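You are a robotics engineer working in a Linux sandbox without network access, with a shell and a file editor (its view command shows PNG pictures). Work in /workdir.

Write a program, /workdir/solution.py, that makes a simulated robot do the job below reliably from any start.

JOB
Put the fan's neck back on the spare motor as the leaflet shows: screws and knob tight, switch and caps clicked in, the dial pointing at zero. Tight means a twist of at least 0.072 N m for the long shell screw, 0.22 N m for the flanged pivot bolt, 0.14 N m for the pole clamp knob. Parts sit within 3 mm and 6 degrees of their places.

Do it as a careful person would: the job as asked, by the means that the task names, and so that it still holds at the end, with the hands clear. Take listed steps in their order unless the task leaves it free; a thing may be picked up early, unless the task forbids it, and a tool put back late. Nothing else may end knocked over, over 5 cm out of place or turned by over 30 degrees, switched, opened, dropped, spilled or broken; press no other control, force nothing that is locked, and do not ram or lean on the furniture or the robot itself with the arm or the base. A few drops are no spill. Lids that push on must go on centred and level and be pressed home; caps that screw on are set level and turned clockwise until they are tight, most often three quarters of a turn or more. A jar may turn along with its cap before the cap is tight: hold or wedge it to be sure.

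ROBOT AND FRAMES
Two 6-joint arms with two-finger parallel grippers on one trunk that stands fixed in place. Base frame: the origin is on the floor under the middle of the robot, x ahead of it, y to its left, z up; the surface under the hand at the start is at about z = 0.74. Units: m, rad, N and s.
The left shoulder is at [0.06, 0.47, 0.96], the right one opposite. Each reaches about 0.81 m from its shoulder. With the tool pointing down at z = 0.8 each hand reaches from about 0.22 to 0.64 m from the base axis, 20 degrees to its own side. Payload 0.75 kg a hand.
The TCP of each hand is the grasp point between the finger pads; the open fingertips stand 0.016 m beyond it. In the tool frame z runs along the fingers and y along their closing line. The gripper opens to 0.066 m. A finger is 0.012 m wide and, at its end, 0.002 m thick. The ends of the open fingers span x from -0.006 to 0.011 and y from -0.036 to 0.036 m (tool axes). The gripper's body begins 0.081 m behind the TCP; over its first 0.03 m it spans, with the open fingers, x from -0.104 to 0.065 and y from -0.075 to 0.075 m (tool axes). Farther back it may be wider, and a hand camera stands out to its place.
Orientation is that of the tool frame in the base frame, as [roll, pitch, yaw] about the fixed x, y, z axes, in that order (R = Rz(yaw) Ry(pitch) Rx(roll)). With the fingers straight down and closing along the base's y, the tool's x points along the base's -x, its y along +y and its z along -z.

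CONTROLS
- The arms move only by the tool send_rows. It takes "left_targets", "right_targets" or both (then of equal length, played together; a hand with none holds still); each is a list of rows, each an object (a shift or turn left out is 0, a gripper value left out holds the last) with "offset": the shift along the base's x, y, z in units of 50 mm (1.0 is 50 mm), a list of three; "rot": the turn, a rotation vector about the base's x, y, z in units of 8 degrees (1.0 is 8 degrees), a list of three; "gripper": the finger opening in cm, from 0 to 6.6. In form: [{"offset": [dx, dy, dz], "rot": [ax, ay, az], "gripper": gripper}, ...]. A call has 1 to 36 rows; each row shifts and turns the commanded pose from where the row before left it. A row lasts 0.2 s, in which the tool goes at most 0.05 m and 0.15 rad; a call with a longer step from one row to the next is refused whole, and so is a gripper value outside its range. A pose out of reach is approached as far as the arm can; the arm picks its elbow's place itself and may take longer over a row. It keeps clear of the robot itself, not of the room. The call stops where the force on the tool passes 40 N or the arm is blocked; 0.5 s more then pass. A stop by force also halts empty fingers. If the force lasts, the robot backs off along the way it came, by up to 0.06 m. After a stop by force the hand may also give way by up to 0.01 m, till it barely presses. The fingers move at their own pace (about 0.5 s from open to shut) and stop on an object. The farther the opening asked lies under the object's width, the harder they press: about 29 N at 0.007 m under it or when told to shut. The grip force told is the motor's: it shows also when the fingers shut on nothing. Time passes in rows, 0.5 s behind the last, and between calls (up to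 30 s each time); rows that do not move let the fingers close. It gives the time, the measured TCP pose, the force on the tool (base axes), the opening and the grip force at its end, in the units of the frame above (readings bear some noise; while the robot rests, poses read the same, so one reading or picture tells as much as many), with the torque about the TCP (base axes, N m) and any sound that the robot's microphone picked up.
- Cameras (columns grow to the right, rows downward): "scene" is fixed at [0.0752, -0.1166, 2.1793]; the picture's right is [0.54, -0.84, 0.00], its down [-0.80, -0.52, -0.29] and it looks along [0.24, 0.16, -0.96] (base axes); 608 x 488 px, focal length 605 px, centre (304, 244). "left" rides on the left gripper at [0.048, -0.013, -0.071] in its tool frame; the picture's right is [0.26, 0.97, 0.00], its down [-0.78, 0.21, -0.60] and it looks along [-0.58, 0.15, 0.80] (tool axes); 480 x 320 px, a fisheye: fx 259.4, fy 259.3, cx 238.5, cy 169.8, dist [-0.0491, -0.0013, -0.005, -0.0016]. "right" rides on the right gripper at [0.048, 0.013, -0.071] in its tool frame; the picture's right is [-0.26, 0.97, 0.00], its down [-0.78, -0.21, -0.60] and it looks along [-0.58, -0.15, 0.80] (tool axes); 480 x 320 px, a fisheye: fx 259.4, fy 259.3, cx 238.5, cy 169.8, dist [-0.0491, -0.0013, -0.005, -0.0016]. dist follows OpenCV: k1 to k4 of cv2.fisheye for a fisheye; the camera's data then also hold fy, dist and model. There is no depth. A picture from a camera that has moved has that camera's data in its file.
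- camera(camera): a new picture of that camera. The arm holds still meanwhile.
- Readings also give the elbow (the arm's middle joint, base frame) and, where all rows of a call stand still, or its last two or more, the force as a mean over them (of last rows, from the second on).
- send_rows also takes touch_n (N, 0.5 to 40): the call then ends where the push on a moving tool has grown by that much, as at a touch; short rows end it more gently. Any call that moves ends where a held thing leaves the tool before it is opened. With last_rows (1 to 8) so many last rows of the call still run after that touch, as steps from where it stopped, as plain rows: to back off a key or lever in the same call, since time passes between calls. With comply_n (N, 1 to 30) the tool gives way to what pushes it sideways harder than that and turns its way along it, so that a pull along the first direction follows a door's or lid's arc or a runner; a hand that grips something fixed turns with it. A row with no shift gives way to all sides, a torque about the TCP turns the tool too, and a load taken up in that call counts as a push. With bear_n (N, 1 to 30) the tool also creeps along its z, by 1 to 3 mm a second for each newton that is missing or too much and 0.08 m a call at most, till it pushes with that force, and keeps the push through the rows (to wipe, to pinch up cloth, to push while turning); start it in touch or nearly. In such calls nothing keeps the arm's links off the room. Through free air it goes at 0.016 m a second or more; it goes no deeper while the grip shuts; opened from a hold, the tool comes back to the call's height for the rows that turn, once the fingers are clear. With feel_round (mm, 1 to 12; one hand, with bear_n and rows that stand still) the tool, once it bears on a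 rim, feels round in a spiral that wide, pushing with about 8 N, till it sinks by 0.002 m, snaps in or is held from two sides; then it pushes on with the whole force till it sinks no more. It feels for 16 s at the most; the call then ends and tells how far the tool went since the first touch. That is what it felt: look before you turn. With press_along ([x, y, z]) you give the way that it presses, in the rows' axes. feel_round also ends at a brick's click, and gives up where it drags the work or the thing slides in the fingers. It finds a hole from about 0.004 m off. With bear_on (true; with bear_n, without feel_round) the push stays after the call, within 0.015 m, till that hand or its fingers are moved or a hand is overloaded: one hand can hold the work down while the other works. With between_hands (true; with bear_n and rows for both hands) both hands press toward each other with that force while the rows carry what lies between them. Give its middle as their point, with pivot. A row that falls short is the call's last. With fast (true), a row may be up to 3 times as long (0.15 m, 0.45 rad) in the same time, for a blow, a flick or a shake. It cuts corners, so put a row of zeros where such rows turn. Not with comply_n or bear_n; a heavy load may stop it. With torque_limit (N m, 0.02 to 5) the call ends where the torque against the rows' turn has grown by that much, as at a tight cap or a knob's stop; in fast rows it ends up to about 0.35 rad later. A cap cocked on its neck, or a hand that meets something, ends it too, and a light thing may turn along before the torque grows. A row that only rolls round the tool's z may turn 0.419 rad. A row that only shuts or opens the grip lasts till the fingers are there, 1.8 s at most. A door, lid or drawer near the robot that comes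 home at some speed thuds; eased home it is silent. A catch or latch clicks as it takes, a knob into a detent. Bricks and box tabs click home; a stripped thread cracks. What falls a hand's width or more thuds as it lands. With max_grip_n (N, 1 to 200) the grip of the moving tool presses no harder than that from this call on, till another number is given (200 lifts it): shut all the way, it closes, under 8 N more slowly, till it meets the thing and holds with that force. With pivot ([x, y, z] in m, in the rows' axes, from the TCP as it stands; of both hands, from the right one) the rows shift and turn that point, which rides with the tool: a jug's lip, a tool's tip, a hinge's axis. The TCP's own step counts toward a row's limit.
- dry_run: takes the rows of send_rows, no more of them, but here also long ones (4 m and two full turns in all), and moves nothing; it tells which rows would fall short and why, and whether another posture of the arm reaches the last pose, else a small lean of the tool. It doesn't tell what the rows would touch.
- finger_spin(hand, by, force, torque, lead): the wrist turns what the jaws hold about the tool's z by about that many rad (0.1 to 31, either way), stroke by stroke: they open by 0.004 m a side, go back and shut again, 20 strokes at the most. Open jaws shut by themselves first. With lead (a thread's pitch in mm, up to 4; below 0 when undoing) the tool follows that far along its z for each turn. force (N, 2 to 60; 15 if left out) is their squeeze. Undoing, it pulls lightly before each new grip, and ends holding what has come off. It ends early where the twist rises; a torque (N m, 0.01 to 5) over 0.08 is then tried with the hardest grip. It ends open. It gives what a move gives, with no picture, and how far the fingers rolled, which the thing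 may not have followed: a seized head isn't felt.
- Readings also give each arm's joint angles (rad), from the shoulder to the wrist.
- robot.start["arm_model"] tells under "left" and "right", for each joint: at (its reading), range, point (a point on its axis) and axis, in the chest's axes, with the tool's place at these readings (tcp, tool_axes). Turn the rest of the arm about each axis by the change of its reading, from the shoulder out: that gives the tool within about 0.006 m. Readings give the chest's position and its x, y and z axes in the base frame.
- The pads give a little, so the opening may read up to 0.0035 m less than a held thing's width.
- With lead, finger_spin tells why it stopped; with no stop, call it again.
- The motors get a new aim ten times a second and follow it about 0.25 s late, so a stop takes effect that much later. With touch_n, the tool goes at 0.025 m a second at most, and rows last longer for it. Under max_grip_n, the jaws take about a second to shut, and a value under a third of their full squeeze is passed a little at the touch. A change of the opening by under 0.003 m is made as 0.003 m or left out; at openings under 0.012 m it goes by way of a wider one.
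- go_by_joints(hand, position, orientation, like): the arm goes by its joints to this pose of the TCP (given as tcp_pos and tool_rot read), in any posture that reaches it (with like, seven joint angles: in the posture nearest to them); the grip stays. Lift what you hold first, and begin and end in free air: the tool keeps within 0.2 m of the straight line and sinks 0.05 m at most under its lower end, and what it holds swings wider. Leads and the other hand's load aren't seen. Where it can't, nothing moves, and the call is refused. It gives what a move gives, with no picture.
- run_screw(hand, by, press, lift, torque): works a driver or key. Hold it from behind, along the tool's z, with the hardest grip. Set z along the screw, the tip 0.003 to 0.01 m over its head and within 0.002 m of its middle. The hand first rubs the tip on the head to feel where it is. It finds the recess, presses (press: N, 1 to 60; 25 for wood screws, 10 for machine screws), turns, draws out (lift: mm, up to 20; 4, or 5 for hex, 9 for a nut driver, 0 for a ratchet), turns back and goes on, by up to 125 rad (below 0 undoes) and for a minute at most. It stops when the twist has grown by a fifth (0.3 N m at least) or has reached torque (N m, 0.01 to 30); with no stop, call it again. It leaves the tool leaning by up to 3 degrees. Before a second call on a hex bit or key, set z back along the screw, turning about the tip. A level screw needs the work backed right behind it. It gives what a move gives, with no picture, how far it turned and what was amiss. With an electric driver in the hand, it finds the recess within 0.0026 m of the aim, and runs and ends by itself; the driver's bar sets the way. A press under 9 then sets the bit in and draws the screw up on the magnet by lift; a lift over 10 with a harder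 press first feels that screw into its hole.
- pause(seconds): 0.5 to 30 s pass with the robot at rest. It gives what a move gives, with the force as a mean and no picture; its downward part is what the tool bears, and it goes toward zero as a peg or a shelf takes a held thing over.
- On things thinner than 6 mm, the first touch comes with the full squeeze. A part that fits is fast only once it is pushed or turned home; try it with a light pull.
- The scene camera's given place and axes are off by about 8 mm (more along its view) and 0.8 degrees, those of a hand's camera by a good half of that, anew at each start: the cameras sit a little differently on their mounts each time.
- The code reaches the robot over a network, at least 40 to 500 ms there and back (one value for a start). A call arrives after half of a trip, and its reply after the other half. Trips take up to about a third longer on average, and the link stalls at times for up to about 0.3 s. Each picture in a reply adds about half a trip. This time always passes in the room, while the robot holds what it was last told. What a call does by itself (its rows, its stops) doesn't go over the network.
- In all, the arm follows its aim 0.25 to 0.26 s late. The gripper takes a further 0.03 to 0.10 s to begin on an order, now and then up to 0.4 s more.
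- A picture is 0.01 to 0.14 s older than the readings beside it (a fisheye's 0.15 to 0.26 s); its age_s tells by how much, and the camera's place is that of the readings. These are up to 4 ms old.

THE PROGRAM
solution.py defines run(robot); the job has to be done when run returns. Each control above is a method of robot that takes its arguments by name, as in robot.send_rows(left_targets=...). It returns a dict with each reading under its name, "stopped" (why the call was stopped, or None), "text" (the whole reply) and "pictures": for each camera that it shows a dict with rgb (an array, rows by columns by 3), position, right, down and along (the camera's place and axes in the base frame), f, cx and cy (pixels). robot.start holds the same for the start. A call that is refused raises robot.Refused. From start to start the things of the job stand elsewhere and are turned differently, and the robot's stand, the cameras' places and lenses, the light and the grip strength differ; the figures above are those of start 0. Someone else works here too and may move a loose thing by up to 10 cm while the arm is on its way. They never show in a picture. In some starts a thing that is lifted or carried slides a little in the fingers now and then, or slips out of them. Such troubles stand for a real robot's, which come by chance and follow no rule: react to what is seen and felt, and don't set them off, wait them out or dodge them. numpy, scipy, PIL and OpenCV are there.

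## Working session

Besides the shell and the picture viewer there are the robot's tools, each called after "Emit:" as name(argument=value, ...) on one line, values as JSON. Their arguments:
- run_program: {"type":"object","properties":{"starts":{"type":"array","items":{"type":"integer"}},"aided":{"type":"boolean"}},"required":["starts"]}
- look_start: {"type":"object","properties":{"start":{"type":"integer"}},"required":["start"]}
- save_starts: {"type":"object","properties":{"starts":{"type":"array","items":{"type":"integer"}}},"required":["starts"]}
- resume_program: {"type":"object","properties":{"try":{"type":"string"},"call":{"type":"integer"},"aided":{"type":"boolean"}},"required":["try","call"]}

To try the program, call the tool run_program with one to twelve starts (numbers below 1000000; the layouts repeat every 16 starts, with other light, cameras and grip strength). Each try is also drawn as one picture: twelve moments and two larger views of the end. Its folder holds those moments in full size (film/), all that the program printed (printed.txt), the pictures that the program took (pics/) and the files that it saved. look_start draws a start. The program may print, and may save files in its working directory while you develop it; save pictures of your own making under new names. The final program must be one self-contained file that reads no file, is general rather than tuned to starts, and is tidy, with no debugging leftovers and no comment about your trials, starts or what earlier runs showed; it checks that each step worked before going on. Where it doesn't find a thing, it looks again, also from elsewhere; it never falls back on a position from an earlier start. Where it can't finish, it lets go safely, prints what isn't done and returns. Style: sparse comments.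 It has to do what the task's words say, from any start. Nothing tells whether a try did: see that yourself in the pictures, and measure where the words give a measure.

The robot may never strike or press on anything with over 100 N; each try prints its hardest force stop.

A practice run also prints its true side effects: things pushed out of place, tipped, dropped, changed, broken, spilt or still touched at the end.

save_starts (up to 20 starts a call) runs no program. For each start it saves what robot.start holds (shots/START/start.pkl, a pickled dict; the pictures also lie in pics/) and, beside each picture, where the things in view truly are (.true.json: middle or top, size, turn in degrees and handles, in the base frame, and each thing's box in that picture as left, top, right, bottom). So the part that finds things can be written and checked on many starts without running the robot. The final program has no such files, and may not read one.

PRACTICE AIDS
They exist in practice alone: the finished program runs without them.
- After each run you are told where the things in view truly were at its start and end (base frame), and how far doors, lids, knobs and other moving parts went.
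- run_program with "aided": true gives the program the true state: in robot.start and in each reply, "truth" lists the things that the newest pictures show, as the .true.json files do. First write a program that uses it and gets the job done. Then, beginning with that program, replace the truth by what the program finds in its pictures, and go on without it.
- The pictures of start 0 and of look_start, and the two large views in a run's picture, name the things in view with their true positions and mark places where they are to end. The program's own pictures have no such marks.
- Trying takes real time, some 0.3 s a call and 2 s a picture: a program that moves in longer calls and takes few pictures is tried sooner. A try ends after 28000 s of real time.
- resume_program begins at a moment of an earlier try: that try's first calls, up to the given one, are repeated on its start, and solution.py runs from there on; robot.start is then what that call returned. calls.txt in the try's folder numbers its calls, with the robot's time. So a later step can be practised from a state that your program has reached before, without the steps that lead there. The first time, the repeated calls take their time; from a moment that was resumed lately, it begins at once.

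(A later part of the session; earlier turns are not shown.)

```bash
cd /workdir; cat src/e_parts.py; cat dev/z9.py
```

```text
# ---------------------------------------------------------------- the parts

ROUND = 24
# Redness and brightness beside the table's wood.
BLACK, WHITE, GREY, STEEL, RED, BROWN, ORANGE = (0, -1.8), (0, 0.9), (0, 0.4), (0, 0), (0.85, -0.9), (0.35, -0.9), (0.35, -0.3)


def hand_points():
    """Points of the shut right hand: place, the way it goes as the jaws open, and the room that it needs."""
    rows = []
    for side, z in itertools.product((1, -1), (15.6, 12, 8, 3, -3, -10, -19, -30, -41)):
        s = (15.6 - z) / 56.6
        for x, y in itertools.product(np.linspace(-3.4 - 16 * s, 8.6 + 12.4 * s, 3), (5 * s, 2 + 19 * s)):
            rows.append((x, side * y, z, side, 0.6 + 4 * s))
    rows += [(x, side * y, -53, side, 6) for side in (1, -1) for x in (-22, 0, 23) for y in (5, 21)]
    rows += [(x, side * 15, -66, side, 12) for side in (1, -1) for x in (-12, 12)]
    rows += [(x, y, -86, 0, 15.5) for x in (-7, 7) for y in np.linspace(-65, 65, 9)]
    rows += [(x, y, z, 0, 20) for y in (-9, 9) for x, z in ((-93, -100), (-80, -116))]
    rows += [(-52, 0, -118, 0, 22), (-22, 0, -115, 0, 25), (-5, 0, -115, 0, 21), (54, 15, -80, 0, 14), (35, 8, -88, 0, 7)]
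    rows += [(0, 0, z, 0, 37) for z in (-152, -178)]
    return np.array(rows) * [MM, MM, MM, 0.5, MM]


HAND = hand_points()


def pinch(z, width, x=0.0, across=(0,), dislike=0.0, askew=0):
    """Places where the pads can close on a part: frame (closing along its y), width, a cost, and how far askew will do to fetch it."""
    return [(shift(x, 0, z) @ (turn(EZ, a) if np.isscalar(a) else a), width * MM, dislike, askew) for a in across]


class Thing:
    """A shape, and T, where it is believed to be."""

    def __init__(self, shape, T=None):
        self.shape, self.T, self.sure = shape, T, False


class Part(Thing):
    """A loose part, the ways it can rest and those it may be set down in.

    It fits again after 1 / fold of a turn about its z, and looks the same after that or after 1 / looks of a turn.
    In a deceptive one, one face may pass for another. A slender one is held so that the camera sees its tip, and needs a steady hand.
    """

    def __init__(self, name, shape, fold, colour, pinches, rests=(0,), stays=None, looks=None, deceptive=False, slender=False):
        super().__init__(shape)
        self.name, self.fold, self.colour, self.deceptive, self.slender = name, fold, colour, deceptive, slender
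        self.fitted, self.wound, self.misses, self.presses, self.fumbles = False, 0.0, 0, 0, []
        self.turns, self.alike = (spun(2, np.arange(n) * 2 * np.pi / n) for n in (fold, looks or fold))
        points = np.vstack([shape.edges(eye)[:, :3] for eye in (EX, EY, EX + EY, EX - EY)])
        self.points = points[np.unique((points / (0.13 * shape.radius)).round(), axis=0, return_index=True)[1]]
        leans = [[turn(EY, r) if np.isscalar(r) else r for r in ways] for ways in (rests, stays or rests[:1])]
        self.rests, self.stays = ([lifted(R, -(points @ R[2, :3]).min()) for R in ways] for ways in leans)
        grips = [(F @ turn(EZ, flip) @ turn(EY, tilt) @ DOWN @ pose(-PAD), *rest)
                 for F, *rest in pinches for flip in ((0, 180) if fold % 2 or F[2, 1] or F[0, 3] else (0,)) for tilt in np.arange(-180, 180, 7.5)]
        body = HAND[:, 4] * (HAND[:, 3] == 0)
        grips = [g for g in grips if (shape.distance(apply(g[0], HAND[:, :3] + HAND[:, 3:4] * EY * (g[1] + 2 * MM))) > body).all()]
        grips = [g for g in grips if not slender or inv(g[0])[0, 3] > 6 * MM]
        self.grips, self.widths, self.dislikes, self.askews = map(np.array, zip(*grips))

    def facing(self, T, earlier):
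        """Of the poses that look like T, the one that is most like an earlier one, above all in its x axis."""
        return max(T @ self.alike, key=lambda T: (T * earlier)[:3, :2].sum(0) @ (3, 1))

    def resting(self, T):
        """The rest that is nearest to a pose."""
        return max(np.concatenate([rest @ self.alike for rest in self.rests]), key=lambda rest: T[2, :3] @ rest[2, :3])

    def same_side_up(self, A, B):
        return ((self.resting(A) @ self.turns)[:, 2, :3] @ self.resting(B)[2, :3]).max() > 0.999

    def settled(self, T, floor):
        """The pose in which it comes to rest when let go at T."""
        rest = self.resting(T)
        R = T @ inv(rest)
        rest = turn(EZ, heading([R[0, 0] + R[1, 1], R[1, 0] - R[0, 1]])) @ rest
        return pose([*(apply(T, self.shape.middle) - apply(rest, self.shape.middle))[:2], floor]) @ rest

    def bite(self, tools, widths):
        """For some tool poses, how far from their tips both jaws still meet the part."""
        depths, shares = np.arange(1, 17, 1.5) * MM, np.array([[0.47, 0.4], [-0.47, -0.4]])
        tools = (inv(self.T) @ tools @ pose(TIP + PAD * EX))[:, None, None, None, :3]
        points = tools[..., 3] + tools[..., 1] * (widths[:, None, None] * shares)[..., None, None] - tools[..., 2] * depths[:, None]
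        return np.where(self.shape.distance(points) < 0, depths, 0.5 * MM).max((2, 3)).min(1)

    def misgivings(self, tools):
        """A cost for tool poses like those with which taking it has failed."""
        return sum(3 * np.exp(-(((tools - T)[:, :3] / [0.5, 0.5, 0.5, 10 * MM]) ** 2).sum((1, 2))) for T in self.fumbles)

    def doubt(self, T, mm, degrees, point=None, rolled=0):
        """Covariance in the part's frame, from deviations about its middle or a point, in the axes that T is given in."""
        A = adjoint(inv(T) @ pose(apply(T, self.shape.middle) if point is None else point))
        A[5] *= self.fold != ROUND
        return A @ spread(mm, degrees) @ A.T + spread(0, (0, 0, rolled * (4 < self.fold < ROUND)))


def make_parts():
    around, flat = np.arange(0, 180, 30), turn(EX, 90)
    screws = [Part(f"{side} shell screw", screw_shape(), ROUND, STEEL, pinch(42.5, 8.2) + pinch(42, 8.2, -2.9, dislike=2)
                   + pinch(24, 4.8, -1.2, dislike=1, askew=40), (87,), slender=True) for side in ("left", "right")]
    return dict(
        ring=Part("tilt ring", ring_shape(), ROUND, BLACK, pinch(5, 37.4) + pinch(7, 37.4, dislike=0.3)),
        lower=Part("lower shell", lower_shape(), 1, WHITE, pinch(28, 38.6, -59), (0, 180)),
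        switch=Part("switch", switch_shape(), 1, BROWN, pinch(18, 27.5, across=(0, 90))
                    + pinch(14, 27.5, across=(0, 90), dislike=0.5, askew=20), (0, 90), (0, -90), looks=4, deceptive=True),
        terminal=Part("terminal block", terminal_shape(), 2, ORANGE,
                      pinch(16, 13.4, askew=40) + pinch(16, 31.4, across=(90,)), (0, flat, 90)),
        capacitor=Part("capacitor", capacitor_shape(), 2, BLACK, pinch(21, 13.6, askew=40) + pinch(21, 31.7, across=(90,)), (0, flat)),
        sleeve=Part("pole sleeve", sleeve_shape(), ROUND, BLACK, pinch(0, 31.8, askew=40) + pinch(0, 52, 11, (flat,), 1, 10)
                    + pinch(-17, 31.8, dislike=1, askew=20) + pinch(17, 31.8, dislike=1, askew=20)
                    + pinch(-22, 7, 13.5, (90,), 3, 60) + pinch(22, 7, 13.5, (90,), 3, 60), (90, 0)),
        upper=Part("upper shell", upper_shape(), 1, WHITE, pinch(25, 14.4, -79.5, (90,))),
        screw1=screws[0],
        screw2=screws[1],
        washer=Part("washer", washer_shape(), ROUND, RED, pinch(3.6, 27.4) + pinch(5, 27.4, dislike=0.3) + pinch(6, 27.4, dislike=1)),
        bolt=Part("pivot bolt", bolt_shape(), ROUND, STEEL, pinch(25, 20.8) + pinch(11, 4.6, dislike=1, askew=50)
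                  + pinch(26.5, 8, -7, (turn(EY, 19) @ flat,), dislike=2, askew=20), (71, 180), (71, 90)),
        bush=Part("cord bush", bush_shape(), ROUND, BLACK, pinch(13, 15.8), (0, 90, 180), (0, 90)),
        cap=Part("pivot cap", cap_shape(), ROUND, GREY, pinch(8, 34.6)),
        knob=Part("clamp knob", knob_shape(), 8, BLACK, pinch(22, 29.6, across=(0, 15, 30), askew=20)
                  + pinch(18.5, 29.6, across=(0, 22), dislike=1), (51, 90, 0, 180, 148), (51, 86)),
        dial=Part("dial", dial_shape(), 1, BLACK, pinch(18, 6.4) + pinch(8, 34, across=around, dislike=0.3)),
    )


class Seat:
    """Where a part goes on its base part. Its point `lead` meets the rim `entry` millimetres higher, and is surely in below `inside`.

    It is let go `drop` above its place. `push` is the height of its top and the opening of the fingers that press on it.
    In a `shallow` seat a part only stays once it has clicked. One that hides its lead from the camera is fed in `blind`.
    """

    def __init__(self, base, T, entry, inside, lead=(0, 0, 0), drop=0.0, push=(), thread=None, shallow=False, blind=False):
        self.base, self.T, self.push, self.thread, self.shallow, self.blind = base, T, [v * MM for v in push], thread, shallow, blind
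        self.entry, self.inside, self.lead, self.drop = entry * MM, inside * MM, np.array(lead) * MM, drop * MM


class Thread:
    """The twist that a fastener needs, its pitch and turns, the height of its recess if any, and where the fingertips hold it."""

    def __init__(self, torque, pitch, turns, head, level, width, flanged=False):
        self.torque, self.turns, self.flanged = torque, turns, flanged
        self.pitch, self.head, self.level, self.opening = np.array([pitch, head, level, width + 8.5]) * MM

    def proud(self, wound):
        """How far it still stands out after some turns."""
        return max(self.turns - wound, 0) * self.pitch


# In the leaflet's order.
SEATS = dict(
    ring=Seat(None, shift(0, 0, 57.7), 21.5, 17),
    lower=Seat(None, shift(-71.7, 0, 46), 13, 10, (71.7, 0, 20.5)),
    switch=Seat("lower", shift(0, 0, 9.7) @ turn(EZ, -90), 5, 4.2, push=(27.7, 14)),
    terminal=Seat("lower", shift(26.5, 0, 9.7) @ turn(EZ, 90), 5, 2.5),
    capacitor=Seat("lower", shift(-26.5, 0, 9.7) @ turn(EZ, 90), 5, 2.5),
    sleeve=Seat("lower", shift(-77, 0, 29.6) @ turn(EY, 90), 16, 13, drop=5),
    upper=Seat("lower", shift(0, 0, 30), 13, 10),
    screw1=Seat("upper", shift(0, 34.8, -10.8), 40.3, 20, drop=5, thread=Thread(0.072, 0.8, 6.1, 43.9, 41.8, 8.2)),
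    screw2=Seat("upper", shift(0, -34.8, -10.8), 40.3, 20, drop=5, thread=Thread(0.072, 0.8, 6.1, 43.9, 41.8, 8.2)),
    washer=Seat(None, shift(0, 0, 75.9), 3.5, 2.3),
    bolt=Seat(None, shift(0, 0, 56.3), 23, 16, drop=12, thread=Thread(0.22, 0.9, 6.5, 29.3, 25.3, 9.2, flanged=True), blind=True),
    bush=Seat("upper", shift(30.3, 0, 30.1), 6.3, 4.2, push=(17.8, 8), shallow=True),
    cap=Seat(None, shift(0, 0, 75.2), 10, 7, push=(14, 12)),
    knob=Seat("upper", shift(-79.5, 0, 20), 11, 8, drop=5, thread=Thread(0.14, 1.1, 5, 0, 17.5, 31)),
    dial=Seat("upper", shift(0, 0, 30.5) @ turn(EZ, 90), 6.5, 6.5, push=(22.9, 0)),
)
# z9.py run state key first last : locate one part in recorded pictures
import lib
from lib import *
run,st,key,a,b=sys.argv[1:6]; job,P=world(run,st); part=job.parts[key]; pics=[p for n,p in P.items() if int(a)<=n<=int(b)]
for p in pics: p.arm.place(p)
for x in job.arms: x.held=None
job.leaflet.sure=True
tr=[t for p in pics for t in p.truth or [] if NAMES.get(t['name'],'screw' if 'shell screw' in t['name'] else '')==key.rstrip('12')][-1]
B=true_bench(job.truth); c=apply(job.bench.T@inv(B),np.array(tr['centre'])); print(len(pics),'pics; truth',tr['centre'],tr['tilt'],tr['yaw'],'in bench',apply(inv(B),np.array(tr['centre']))*1e3)
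def note(what,*x):
    if what=='found':
        for w,p,f,v in sorted(x[0],key=lambda f:-f[0])[:6]: print('  %s worth %.2f score %.2f n %d tilt %.0f'%(p.name,w,f.score,f.count,angle(f.T[:3,2],EZ)),(apply(f.T,p.shape.middle)-c)*1e3)
lib.note=note
part.T=None; low,high,_=job.patch(c,0.14); t0=time.time(); job.locate(pics,low,high)
print('->',None if part.T is None else ((apply(part.T,part.shape.middle)-c)*1e3,angle(part.T[:3,2],EZ),part.sure),'%.1fs'%(time.time()-t0))
v=job.volume(pics,low,high) if part.T is None else None
if v:
    for T,_ in v.guesses(part,10): print('   guess',(apply(T,part.shape.middle)-c)*1e3,'tilt %.0f az %.0f'%(angle(T[:3,2],EZ),heading(T[:3,2])))
show([zoom(p,c,3,(300,300),[(part.shape,part.T)] if part.T is not None else []) for p in sorted(pics,key=lambda p:norm(p.T[:3,3]-c))[:8]],'z9',4) if 0 else cv2.imwrite('/workdir/v/z9.png',np.hstack([zoom(p,c,2.5,(300,300),[(part.shape,part.T)] if part.T is not None else []) for p in sorted(pics,key=lambda p:norm(p.T[:3,3]-c))[:5]]))
```

```bash
cd /workdir; cat src/g_hands.py; cat src/j_job.py
```

```text
# ---------------------------------------------------------------- taking and setting down

EMPTY = 0.2 * MM


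def peck(misses):
    """How far aside to aim after so many misses."""
    return turn(EZ, 137.5 * misses)[:3, 0] * 0.6 * MM * max(misses % 16 - 2, 0) ** 0.5


def shank_merits(picture, poses):
    """How well a screw's shank lies on edges and ends where they end, for a stack of its poses in the camera's frame."""
    tip, axis = poses[:, None, :3, 3], poses[:, None, :3, 2]
    across, arc = unit(np.cross(tip, axis)) * 2.4 * MM, np.linspace(0, np.pi, 12)[:, None]
    shank, strengths, lengths = tip + axis * np.linspace(0, 34, 40)[:, None] * MM, [], []
    for points in (shank + across, shank - across, tip + across * np.cos(arc) + np.cross(across, axis) * np.sin(arc)):
        uv = picture.project(points)
        steps = np.diff(uv, axis=1)
        strengths.append(sum(picture.support(uv[:, 1:] - steps / 2, steps[..., ::-1] * [1, -1], blur) / 255 for blur in (0, 1)))
        lengths.append(np.linalg.norm(steps, axis=-1))
    usual = (strengths[0] + strengths[1])[:, 15:].mean(1).max() / 2 + 1e-3
    return sum(weight * ((strength / usual - 0.45) * length).sum(1) for strength, length, weight in zip(strengths, lengths, (1, 1, 2)))


class Hands(Room):
    """Looks, takes parts and sets them down."""

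    def parked(self, arm):
        return arm.nominal_joints(pose([0.3, arm.shoulder[1], TABLE + 0.27]) @ DOWN)

    def go(self, arm, T, opening=None):
        for other in self.arms:
            if other is not arm and other.held is None:
                self.park(other)
        q = arm.joints(T)
        if not arm.allows(q):
            raise Trouble("that lies out of reach")
        self.travel(arm, q, opening)

    def park(self, arm):
        if np.abs(arm.q - self.parked(arm))[:3].max() > 0.1:
            self.travel(arm, np.r_[self.parked(arm)[:5], np.clip(arm.q[5], -0.5, 0.5)])

    def sight_bench(self, picture):
        arm = picture.arm
        arm.place(picture)
        search = WIDE_SEARCH if len(arm.sightings) < 10 else {}
        return arm.learn(picture, self.bench.T, arm.compare(picture, self.bench.shape, self.bench.T, self.things(self.bench), **search))

    def look(self, arm):
        picture = arm.picture()
        if arm.held is not None:
            picture.blockers.append((arm.held.shape, inv(arm.eye(None)) @ arm.grasp))
        self.sight_bench(picture)
        return picture

    def refine(self, part, pictures, mm, degrees, blurs=(2, 1)):
        fit = Fit(part.shape, part.T, part.doubt(part.T, mm, degrees, rolled=10), pictures, self.things(part), blurs)
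        note("refine", part, pictures, fit)
        if fit.count > 20 and fit.score > 0.25:
            part.T = fit.T
        return fit

    def check_grasp(self, arm, picture, *guesses):
        """Measures how the held part sits in the fingers. It may have slid there, a big part farther than a small one."""
        def fitted(grasp, blurs, mm, degrees):
            return Fit(part.shape, tool @ grasp, part.doubt(grasp, mm, degrees, PAD), [picture], self.things(), blurs)

        def merit(fit):
            between_pads = part.shape.distance(apply(inv(fit.T) @ tool, pads)).min(1).max() < 1.5 * MM
            return (fit.score - 0.1) * min(fit.count, 1.2 * usual) ** 0.5 * between_pads

        part, tool, slide = arm.held, arm.true(picture.q), min(arm.width / (10 * MM), 2.5)
        pads = np.array([HAND[:18:2, :3] + EY * side * arm.width / 2 for side in (1, -1)])
        picture.blockers.pop()
        fit = fitted(arm.grasp, (2, 1), (0.3 * slide + 0.1, 0.25, 0.3 * slide + 0.1), (1.2, 2.5, 1.5))
        usual = max(fit.count, 40)
        far = [shift(z=z * slide) @ about(PAD, EY * a * DEG) @ arm.grasp for z, a in ((-2.4, 0), (2.4, 0), (4.8, 0), (0, -18), (0, 18))]
        for grasps, odds in () if part.slender else (((arm.grasp, *guesses), 1.2), (far, 1.4)):
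            slid = max((fitted(grasp, (3, 2, 1), (slide - 0.3, 0.3, slide - 0.3), (1.7 * slide, 10, 2.5)) for grasp in grasps), key=merit)
            if merit(slid) > odds * merit(fit) + 0.5:
                fit = slid
        note("grasp", part, [picture], fit, tool @ arm.grasp)
        if fit.count > 15 and fit.score > 0.2:
            arm.grasp = inv(tool) @ fit.T
        elif arm.width < EMPTY:
            raise Trouble(f"the {part.name} isn't in the fingers")
        picture.blockers.append((part.shape, inv(arm.eye(None)) @ arm.grasp))

    def check_screw(self, arm):
        """Measures how a held screw hangs, from either side of where the hand is, since the hole below would pass for its tip."""
        part, here, pictures = arm.held, arm.tool, []
        for side in (1, -1):
            arm.glide(here @ shift(y=13 * side), rest=1)
            pictures.append(self.look(arm))
        pitches, yaws = (a.ravel() * DEG for a in np.meshgrid(np.arange(-40, 40.1, 0.5), np.arange(-4, 4.1, 0.4)))
        grasps = pose(PAD) @ spun(0, yaws) @ spun(1, pitches) @ pose(-PAD) @ arm.grasp
        merits = sum(shank_merits(picture, inv(arm.eye(None)) @ grasps) for picture in pictures)
        grasp = grasps[(merits - 2 * np.log1p((pitches / (5 * DEG)) ** 2)).argmax()]
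        riding = [copy.copy(picture) for picture in pictures]
        for picture in riding:
            picture.T, picture.blockers = arm.eye(arm.q), picture.blockers[:2]
        fit = Fit(part.shape, arm.tool @ grasp, part.doubt(grasp, 0.3, (0.5, 0.7, 1.5), PAD), riding, [], (), (2, 1.5))
        note("grasp", part, riding, fit, arm.tool @ arm.grasp, "merit %.0f" % merits.max())
        arm.grasp = inv(arm.tool) @ fit.T
        return pictures

    def seat_of(self, key):
        seat = SEATS[key]
        return self.parts.get(seat.base, self.bench).T @ seat.T

    def check_seat(self, arm, key):
        """Measures afresh what the hand holds and the shell that bears a part's seat."""
        if arm.held is not None and arm.held.slender:
            pictures = self.check_screw(arm)
        else:
            pictures = [self.look(arm)]
            if arm.held is not None:
                self.check_grasp(arm, *pictures)
        if SEATS[key].base:
            shell, level = self.parts[SEATS[key].base], self.seat_of(SEATS[key].base)
            shell.T = level @ exp(log(inv(level) @ shell.T) * [1, 1, 0.5, 0.5, 0.5, 1])
            self.refine(shell, pictures, (0.4, 0.7, 0.2), 0.3)
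        return pictures

    def hover(self, arm, T, opening, least=25 * MM):
        """The lowest pose over T from which the hand can travel; where straight up lies out of reach, the shoulder alone lifts it."""
        heights = least + np.arange(0, 60, 5) * MM
        q = arm.joints(np.array([lifted(T, height) for height in heights]))
        q = np.where(arm.allows(q)[:, None], q, arm.joints(T) - np.outer(heights / REACH, np.eye(6)[1]))
        above = arm.true(q[self.clearance(arm, q, opening, self.things(), arm.load, 18 * MM).argmax()])
        return above if apply(T, PAD)[2] > TABLE + 62 * MM or self.in_hole(arm, T) else self.aslant(arm, T, opening, above)

    def in_hole(self, arm, T):
        return arm.held is not None and self.distance(apply(T, arm.load), [(self.bench.shape, self.bench.T)]).min() < -3 * MM

    def aslant(self, arm, T, opening, above):
        """Where something overhangs the way from T to a pose above and on upward, the end of a better way."""
        def spare(end):
            q = arm.joints(np.array([between(T, end, share) for share in np.linspace(0, 1, 21)]))
            reached, q = arm.allows(q[-1]), np.vstack([q, q[-1] + np.linspace(0.02, 0.12, 6)[:, None] * RISE])
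            return self.clearance(arm, q, opening, self.things(), arm.load, 18 * MM) - (arm.stretch(q) > REACH) - ~reached

        def worth(end):
            room = spare(end)
            return np.minimum(room - 5 * MM, 0).sum() + room[20:].min() / 2 - norm((end - T)[:3, 3]) / 30

        room = spare(above)
        if (room > np.minimum(np.maximum.accumulate(room), np.repeat([4, 10], [21, 6]) * MM) - 1 * MM).all():
            return above
        ways = itertools.product((30, 45, 65), (25, 45, 70), range(0, 360, 30))
        return max([above, *(pose(turn(EZ, yaw)[:3, :3] @ [aside, 0, up] * MM) @ T for up, aside, yaw in ways)], key=worth)

    def stance(self, point, tip=TIP, hover=30 * MM, arms=None, roll=0.0):
        """The arm and the pose with which a tip of the tool reaches a point most upright."""
        aslant = pose(R=rot(np.cross(unit(tip + EZ * self.busy.links[2]), EZ))) @ pose(-tip)
        for lean in np.arange(0, 30, 0.5):
            for arm in sorted(arms or self.arms, key=lambda arm: norm(point - arm.shoulder)):
                T = pose(point) @ turn(EZ, heading(point - arm.shoulder)) @ turn(EY, -lean) @ DOWN @ spun(2, roll) @ aslant
                if arm.stretch(arm.joints(lifted(T, hover))) < REACH - 3 * MM:
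                    return arm, T
        raise Trouble("that lies out of reach")

    def roomiest(self, arm, T, least, most, things, enough=2 * MM):
        """The widest opening for which the fingers have room."""
        openings = np.minimum(np.linspace(most, least, 7), WIDEST)
        return openings[self.clearance(arm, np.tile(arm.joints(T), (7, 1)), openings, things, enough=enough).round(4).argmax()]

    def come_down(self, arm, T, above, point=PAD, opening=None, within=0.45 * MM):
        """Stops a height over T, from where a dip takes a point of the tool to its place."""
        q = arm.joints(T)
        before = arm.true(q + np.eye(6)[1] * above / arm.jacobian(q, point)[2, 1])
        if arm.height(before) > 12 * MM:
            arm.glide(lifted(before, 8 * MM), 12 * MM, opening=opening)
        if opening is not None or norm(apply(before - arm.tool, point)) > 2.5 * MM:
            arm.glide(before, 3 * MM, opening=opening)
        arm.settle(T, point, within)
        note("settled", arm, T, point)

    def edge_in(self, arm, T, opening, things):
        """Where the way down to T is narrow, goes most of it in small, exact steps."""
        way = np.array([between(arm.tool, T, share) for share in np.linspace(0, 1, 4 + int(arm.height(T) / (6 * MM)))])[1:-2]
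        narrow = self.clearance(arm, arm.joints(way), opening, things) < 2 * MM
        for step in way[max(narrow.argmax() - 1, 0):] if narrow.any() else ():
            arm.glide(step, 12 * MM, opening=opening)
            arm.trim(step)
            note("gripped", arm, step, PAD)
            if arm.height(step) > 4 * MM:
                raise Trouble("something is in the hand's way")

    def take(self, part, take):
        """Measures a loose part from close by and picks it up."""
        arm, before, width = take.arm, part.T, part.widths[take.grip]
        above = self.hover(arm, lifted(take.tool, 10 * MM), min(take.opening + 4 * MM, WIDEST), 20 * MM)
        self.go(arm, above, self.roomiest(arm, above, take.opening, WIDEST, self.things(), 15 * MM))
        if self.refine(part, [self.look(arm)], (1.5, 1.5, 0.5), (0.7, 0.7, 3)).score < 0.19:
            raise Trouble(f"the {part.name} isn't where it was")
        T = part.T @ inv(before) @ take.tool
        if 4 < part.fold < ROUND or not arm.allows(arm.joints(T)):
            T = pose(apply(T, PAD) - apply(take.tool, PAD)) @ take.tool
        opening = self.roomiest(arm, T, take.opening - 2 * MM, take.opening + 9 * MM, self.things(part))
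        part.fumbles.append(T)
        self.edge_in(arm, T, opening, self.things(part))
        self.come_down(arm, T, 5 * MM, opening=opening, within=0.7 * MM)
        arm.dip(T)
        arm.grip(0)
        note("gripped", arm, T, PAD)
        if arm.width < 0.5 * width - 4 * MM or arm.width > take.opening:
            raise Trouble(f"the {part.name} isn't in the fingers")
        lying = inv(arm.tool) @ part.T
        grip = max(part.turns @ part.grips[take.grip], key=lambda grip: np.trace(lying @ grip))
        arm.held, arm.grasp, arm.span = part, pose((apply(lying @ grip, PAD) - PAD) * [1, 0, 1]) @ inv(grip), arm.width
        if self.in_hole(arm, arm.tool):
            arm.draw_out(18 * MM, 3 * MM)
        arm.glide(self.hover(arm, lifted(T, arm.height(T)), width, 30 * MM - arm.height(T)), 10 * MM, rest=1)
        self.check_grasp(arm, self.look(arm), lying)
        part.fumbles.clear()

    def placing(self, arm, poses, lead, costs=0, leans=(2, 4, 6)):
        """The handiest of some poses for the held part, or None. At need it leans about its point `lead`, as if turned in the fingers."""
        for lean, rise in ((0, 1), (0, 4), *((lean, 4) for lean in leans)):
            tools = np.concatenate([poses @ inv(arm.grasp) @ about(apply(arm.grasp, lead), EY * way * lean * DEG) for way in (1, -1)])
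            cost = self.effort(arm, lifted(tools, rise * MM), arm.width + 4 * MM, self.things(), 35).reshape(2, -1) + costs
            if np.isfinite(cost).any():
                return tools[(cost.ravel() + 0.05 * np.abs(arm.joints(tools)[:, 5] - arm.q[5])).argmin()] @ arm.grasp
        return None

    def sink(self, arm, depth, point=PAD, pace=4 * MM):
        """Lowers the tool straight by a depth, or till it bears."""
        T = lifted(arm.tool, -depth)
        for _ in range(20):
            left = arm.height(T)
            if left < 4 * MM or arm.bears():
                break
            arm.glide(lifted(T, max(left - pace, 2 * MM)), 2 * MM, free=False)
            note("sink", arm, T, PAD)
        return arm.dip(T, point, 2)

    def press(self, arm, force, point):
        """Bears straight down through a point of the tool till a click or a force, then eases off."""
        aim = arm.aim
        with contextlib.suppress(Trouble):
            for _ in range(8):
                missing = force - arm.force[2]
                if missing < 1.5 or arm.clicked:
                    break
                arm.play([arm.aim - arm.jacobian(arm.q, point)[2] * min(0.8 * missing, 10) / STIFFNESS])
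                note("press", arm, arm.tool, PAD)
            arm.play([aim])

    def withdraw(self, arm):
        """Stops bearing, opens the jaws a little, lifts them clear and opens them as far as there is room."""
        if arm.bears():
            arm.nudge(np.zeros(6), relax=True)
        T, things = arm.tool, self.things()
        if arm.held is not None:
            arm.held.T, arm.held = T @ arm.grasp, None
        with contextlib.suppress(Trouble):
            arm.grip(self.roomiest(arm, T, arm.width + 6 * MM, arm.width + 14 * MM, things))
        above = self.hover(arm, T, WIDEST, 25 * MM)
        arm.glide(above, 8 * MM)
        arm.grip(self.roomiest(arm, above, arm.width, WIDEST, self.things(), 10 * MM))

    def set_down(self, arm, stops):
        """Sets the held part down at the best of the stops, and makes sure of how it lies."""
        part, (poses, _, remaining) = arm.held, stops
        costs = np.repeat(np.minimum(remaining, 30), part.fold)
        goal = self.placing(arm, np.concatenate(poses), part.shape.middle, costs, (4, 8, 15, 25, 40, 60))
        T = self.stance(poses[0, 0, :3, 3], arms=[arm])[1] if goal is None else goal @ inv(arm.grasp)
        jaws = HAND[:, :3] + HAND[:, 3:4] * EY * arm.width
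        T = lifted(T, TABLE - min(apply(T @ arm.grasp, part.points)[:, 2].min(), apply(T, jaws)[:, 2].min()))
        self.go(arm, self.hover(arm, T, arm.width))
        self.come_down(arm, T, 5 * MM, within=3 * MM)
        arm.dip(lifted(T, -1 * MM), ticks=2)
        self.withdraw(arm)
        part.T = part.settled(part.T, TABLE)
        if self.refine(part, [self.look(arm)], (2, 2, 0.1), (0.1, 0.1, 5)).score < 0.25:
            raise Trouble(f"the {part.name} doesn't lie as it was set down")


# ---------------------------------------------------------------- the job

PUSH = 32
TIGHTENED_AFTER = dict(screw2=("screw1", "screw2"), bolt=("bolt",))


def washer_shows(T, picture):
    """Whether a picture shows the red washer where the flange of a bolt at T would cover it."""
    X = apply(inv(picture.T) @ T, np.vstack([circle(radius, 25.3)[:, :3] for radius in (6, 7.5, 9)]))
    red, green, _ = cv2.remap(picture.rgb, picture.project(X)[None].astype("f4"), None, cv2.INTER_LINEAR)[0].T
    return np.mean((red > 1.6 * green) & ~picture.hidden(X, [])) > 0.08


class Job(Driving):
    def insert(self, arm, key, goal):
        """Sets the held part into its seat, feeling round for it where it doesn't go in; tells whether it did."""
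        part, seat = arm.held, SEATS[key]
        spin = max(part.turns, key=lambda spin: np.trace(inv(goal) @ self.seat_of(key) @ spin))
        self.go(arm, self.hover(arm, goal @ inv(arm.grasp), arm.width, seat.entry - seat.drop + 18 * MM))
        arm.clicked = False
        for tries in range(12):
            self.check_seat(arm, key)
            aside = 3 * peck(tries + 1) if seat.blind else peck(part.misses)
            goal = self.placing(arm, pose(aside + EZ * seat.drop) @ self.seat_of(key) @ spin[None], seat.lead)
            if goal is None:
                break
            T, lead = lifted(goal, -seat.drop) @ inv(arm.grasp), apply(arm.grasp, seat.lead)
            self.come_down(arm, lifted(T, seat.entry), 4 * MM, lead)
            note("picture", arm)
            arm.dip(lifted(T, seat.entry - 2.5 * MM), lead, 2)
            self.sink(arm, arm.height(T, lead) - (seat.drop or -1.5 * MM), lead)
            note("inserted", arm, T, lead)
            if arm.clicked or arm.height(T, lead) < seat.inside:
                if seat.push:
                    self.press(arm, PUSH, lead)
                    note("inserted", arm, T, lead)
                if seat.shallow and not arm.clicked:
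                    break
                self.withdraw(arm)
                part.T, part.wound = self.seat_of(key) @ spin, 0
                return True
            part.misses += 1
            arm.glide(lifted(T, seat.entry + (8 + 6 * part.slender) * MM))
        arm.glide(self.hover(arm, arm.tool, arm.width, 10 * MM))
        return False

    def press_home(self, key):
        """Presses on a part's top with the fingertips; tells whether it clicked."""
        height, opening = SEATS[key].push
        arm, T = self.stance(apply(self.seat_of(key), EZ * height))
        self.go(arm, self.hover(arm, T, opening), opening)
        self.come_down(arm, T, 8 * MM, TIP, within=1 * MM)
        arm.clicked = False
        self.sink(arm, 10 * MM, TIP)
        self.press(arm, PUSH, TIP)
        note("inserted", arm, T, TIP)
        self.withdraw(arm)
        return arm.clicked

    def astray(self, part, T, pictures, guesses):
        """The best fit of a part that may be off a pose; the more guesses, the farther off it is sought."""
        middle, size = apply(T, part.shape.middle), part.shape.radius / 12
        starts = [T, *(pose(size * (d[:3] * [1, 1, 0.5] + EZ)) @ about(middle, d[3:] * 10 * DEG) @ T for d in DRAWS[1:guesses])]
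        fits = [Fit(part.shape, start, part.doubt(start, 3, 6), pictures, self.things(part), (3, 2, 1)) for start in starts]
        return max(fits, key=lambda fit: fit.score * fit.count ** 0.3)

    def seated(self, arm, key):
        """Looks whether a part sits in its place, in doubt from other sides too; if not, its pose is what the pictures show."""
        part, seat, pictures = self.parts[key], SEATS[key], [self.look(arm)]
        T = lifted(part.T, seat.thread.proud(part.wound) if seat.thread else 0)
        for again, least in ((True, 0.3), (False, 0.2)):
            home = Fit(part.shape, T, part.doubt(T, (0.6, 0.6, 0.6 + 2 * bool(seat.thread)), 1), pictures, self.things(part), (3, 2, 1))
            astray = self.astray(part, T, pictures, 1 if again or seat.thread else 24)
            note("refine", part, pictures, home)
            note("refine", part, pictures, astray)
            near = norm(apply(astray.T - T, part.shape.middle)) < 2.5 * MM and angle(astray.T[:3, 2], T[:3, 2]) < 5
            good = home.score > max(least, 0.75 * astray.score) or near and astray.score > least
            good = good and not (key == "bolt" and washer_shows(home.T, pictures[0]))
            if good or not again:
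                part.T = home.T if good else astray.T
                part.sure = astray.score > 0.35 and (part.shape.radius > 28 * MM or not part.fumbles)
                return good
            top = np.r_[apply(T, part.shape.middle)[:2], apply(T, part.points)[:, 2].max() + 15 * MM]
            pictures += self.tour(top[None], np.ones(1), 2, 0.12)

    def confirm(self, arm, key):
        self.parts[key].fitted = self.seated(arm, key) and (not SEATS[key].push or self.press_home(key))
        return self.parts[key].fitted

    def seats(self, key):
        return lifted(self.seat_of(key), SEATS[key].drop) @ self.parts[key].turns

    def advance(self, key):
        """Moves a part one leg toward its seat; tells whether it is in there now."""
        part, seat = self.parts[key], SEATS[key]
        if part.fitted:
            return True
        if part.T is None:
            self.regain(part)
        take, stops = self.route(part, self.seats(key))
        note("route", part, take, stops)
        if not np.isfinite(take.cost):
            return self.make_room(key)
        self.take(part, take)
        goal = None if stops else self.placing(take.arm, self.seats(key), seat.lead)
        if goal is None or not self.insert(take.arm, key, goal):
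            self.set_down(take.arm, stops or self.stops(part, self.seats(key), self.things()))
            if goal is not None and part.deceptive:
                self.regain(part)
            return False
        part.fitted, part.presses = take.arm.clicked, part.presses + bool(seat.push)
        return part.fitted or part.presses > 3 or self.confirm(take.arm, key)

    def move_aside(self, key, obstacles=()):
        part = self.parts[key]
        take = self.snatch(part, self.things(part))
        note("route", part, take, True)
        if not np.isfinite(take.cost):
            return self.make_room(key)
        things = [*self.things(), *obstacles]
        self.take(part, take)
        poses, there, _ = self.stops(part, part.T[None], things, (0.3, 0.38, -0.25))
        self.set_down(take.arm, (poses, there, 3 * (poses[:, 0, 2, 2] != part.stays[0][2, 2])))
        return True

    def make_room(self, key):
        """Moves the loose part aside that lies nearest to one which can't be taken."""
        part = self.parts[key]
        gaps = {k: self.distance(apply(part.T, part.points), [(p.shape, p.T)]).min() for k, p in self.parts.items()
                if p is not part and p.T is not None and not p.fitted and k not in SCREW_HOLES}
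        for other in sorted(gaps, key=gaps.get):
            if gaps[other] < FAR and np.isfinite(self.snatch(self.parts[other], self.things(self.parts[other])).cost):
                self.persist(other, self.move_aside)
                return False
        raise Trouble(f"there is no way to take the {part.name}")

    def clear_cradle(self):
        """Moves the parts aside that the shells would come to stand over."""
        lower = self.seat_of("lower")
        shells = [(self.parts["lower"].shape, lower), (self.parts["upper"].shape, lower @ SEATS["upper"].T)]
        fixed = self.things(*self.parts.values())
        for key, part in self.parts.items():
            if part.T is None or part.fitted or key in ("lower", *SCREW_HOLES):
                continue
            if self.distance(apply(part.T, part.points), shells, 0.13).min() < 0.12:
                later = self.snatch(part, fixed + shells[:1 + (SEATS[key].base != "lower")], 4)
                if later.cost > self.snatch(part, fixed, 4).cost + 2:
                    self.persist(key, functools.partial(self.move_aside, obstacles=shells))

    def free_hand(self, arm, seats):
        """Sets down what a hand still holds after a mishap, unless it may have caught hold of something else; tells whether it did."""
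        if arm.held is not None:
            arm.grip(0)
            alone = self.distance(apply(arm.tool, TIP), self.things()) > 12 * MM
            if arm.width > EMPTY and (alone or abs(arm.width - arm.span) < 2.5 * MM):
                arm.glide(self.hover(arm, arm.tool, arm.width, 10 * MM))
                self.check_grasp(arm, self.look(arm))
                self.set_down(arm, self.stops(arm.held, seats, self.things()))
                return True
        self.withdraw(arm)
        return False

    def retrieve_driver(self):
        """Finds the dropped screwdriver and stands it in its block again."""
        driver, homes = self.driver, self.bench.T @ DRIVER_HOLE @ self.driver.turns
        for arm in self.arms:
            if arm.held is not None or arm is self.busy:
                self.free_hand(arm, homes)
        self.regain(driver)
        for _ in range(5):
            if angle(driver.T[:3, 2], EZ) < 15:
                self.dropped = False
                return
            take, stops = self.route(driver, homes)
            note("route", driver, take, stops)
            if np.isfinite(take.cost):
                self.take(driver, take)
                goal = None if stops else self.placing(take.arm, homes, EZ * COLLAR)
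                if goal is None:
                    self.set_down(take.arm, stops or self.stops(driver, homes, self.things()))
                else:
                    self.sheathe_driver(take.arm, driver.facing(homes[0], goal))
        raise Trouble("the screwdriver has dropped")

    def recover(self, key):
        """Frees the hands after a mishap, and finds the part again."""
        part, arm = self.parts[key], self.busy
        holders = [arm for arm in self.arms if arm.held is self.driver]
        self.dropped |= bool(holders) and all(arm.width < EMPTY for arm in holders)
        if self.dropped:
            return self.retrieve_driver()
        if holders:
            if holders == [arm]:
                arm.rise(12 * MM)
            return
        if self.free_hand(arm, self.seats(key)) or part.fitted:
            return
        part.sure, seat = False, self.seat_of(key)
        if part.T is not None and norm(apply(part.T - seat, part.shape.middle)[:2]) < max(8 * MM, part.shape.radius / 3):
            part.T = max(seat @ part.turns, key=lambda T: np.trace(inv(T) @ part.T))
            self.confirm(arm, key)
        if not (part.fitted or part.sure):
            self.regain(part)

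    def persist(self, key, step):
        """Repeats a step till it tells that it is done, recovering from mishaps between."""
        mishaps, troubled = [], False
        note("key", key)
        for _ in range(12):
            try:
                if troubled:
                    self.recover(key)
                troubled = False
                if step(key):
                    return
            except (Trouble, self.robot.Refused) as trouble:
                note("TROUBLE", trouble)
                mishaps.append(trouble)
                troubled = True
                if len(mishaps) > 4:
                    break
        raise Trouble(mishaps[-1] if mishaps else f"the {self.parts[key].name} doesn't go into its place")

    def mount(self, key):
        return self.advance(key) and (not SEATS[key].thread or self.twirl(key))

    def fit_part(self, key):
        if key == "lower":
            self.clear_cradle()
        self.persist(key, self.mount)
        if not self.parts[key].fitted:
            raise Trouble(f"the {self.parts[key].name} sits in its place but doesn't click")
        for fastener in TIGHTENED_AFTER.get(key, ()):
            note("snapshot", "drive_" + fastener)
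            self.persist(fastener, self.drive)
        self.persist(key, lambda _: self.stow_driver())

    def clear_hands(self):
        """Puts away whatever the hands hold, and takes them clear of the work."""
        with contextlib.suppress(Trouble, self.robot.Refused):
            self.stow_driver()
        for arm in sorted(self.arms, key=lambda arm: arm is not self.busy):
            self.busy = arm
            with contextlib.suppress(Trouble, self.robot.Refused):
                if arm.held is not None:
                    self.set_down(arm, self.stops(arm.held, arm.held.T[None], self.things()))
            with contextlib.suppress(Trouble, self.robot.Refused):
                self.park(arm)


def run(robot):
    job, steps = Job(robot), list(SEATS)
    try:
        job.survey()
        while steps:
            job.fit_part(steps[0])
            steps.pop(0)
        print("The neck is on the motor.")
    except (Trouble, robot.Refused) as trouble:
        print(f"Stopped: {trouble}. Not done: {', '.join(job.parts[key].name for key in steps)}.")
    job.clear_hands()
```

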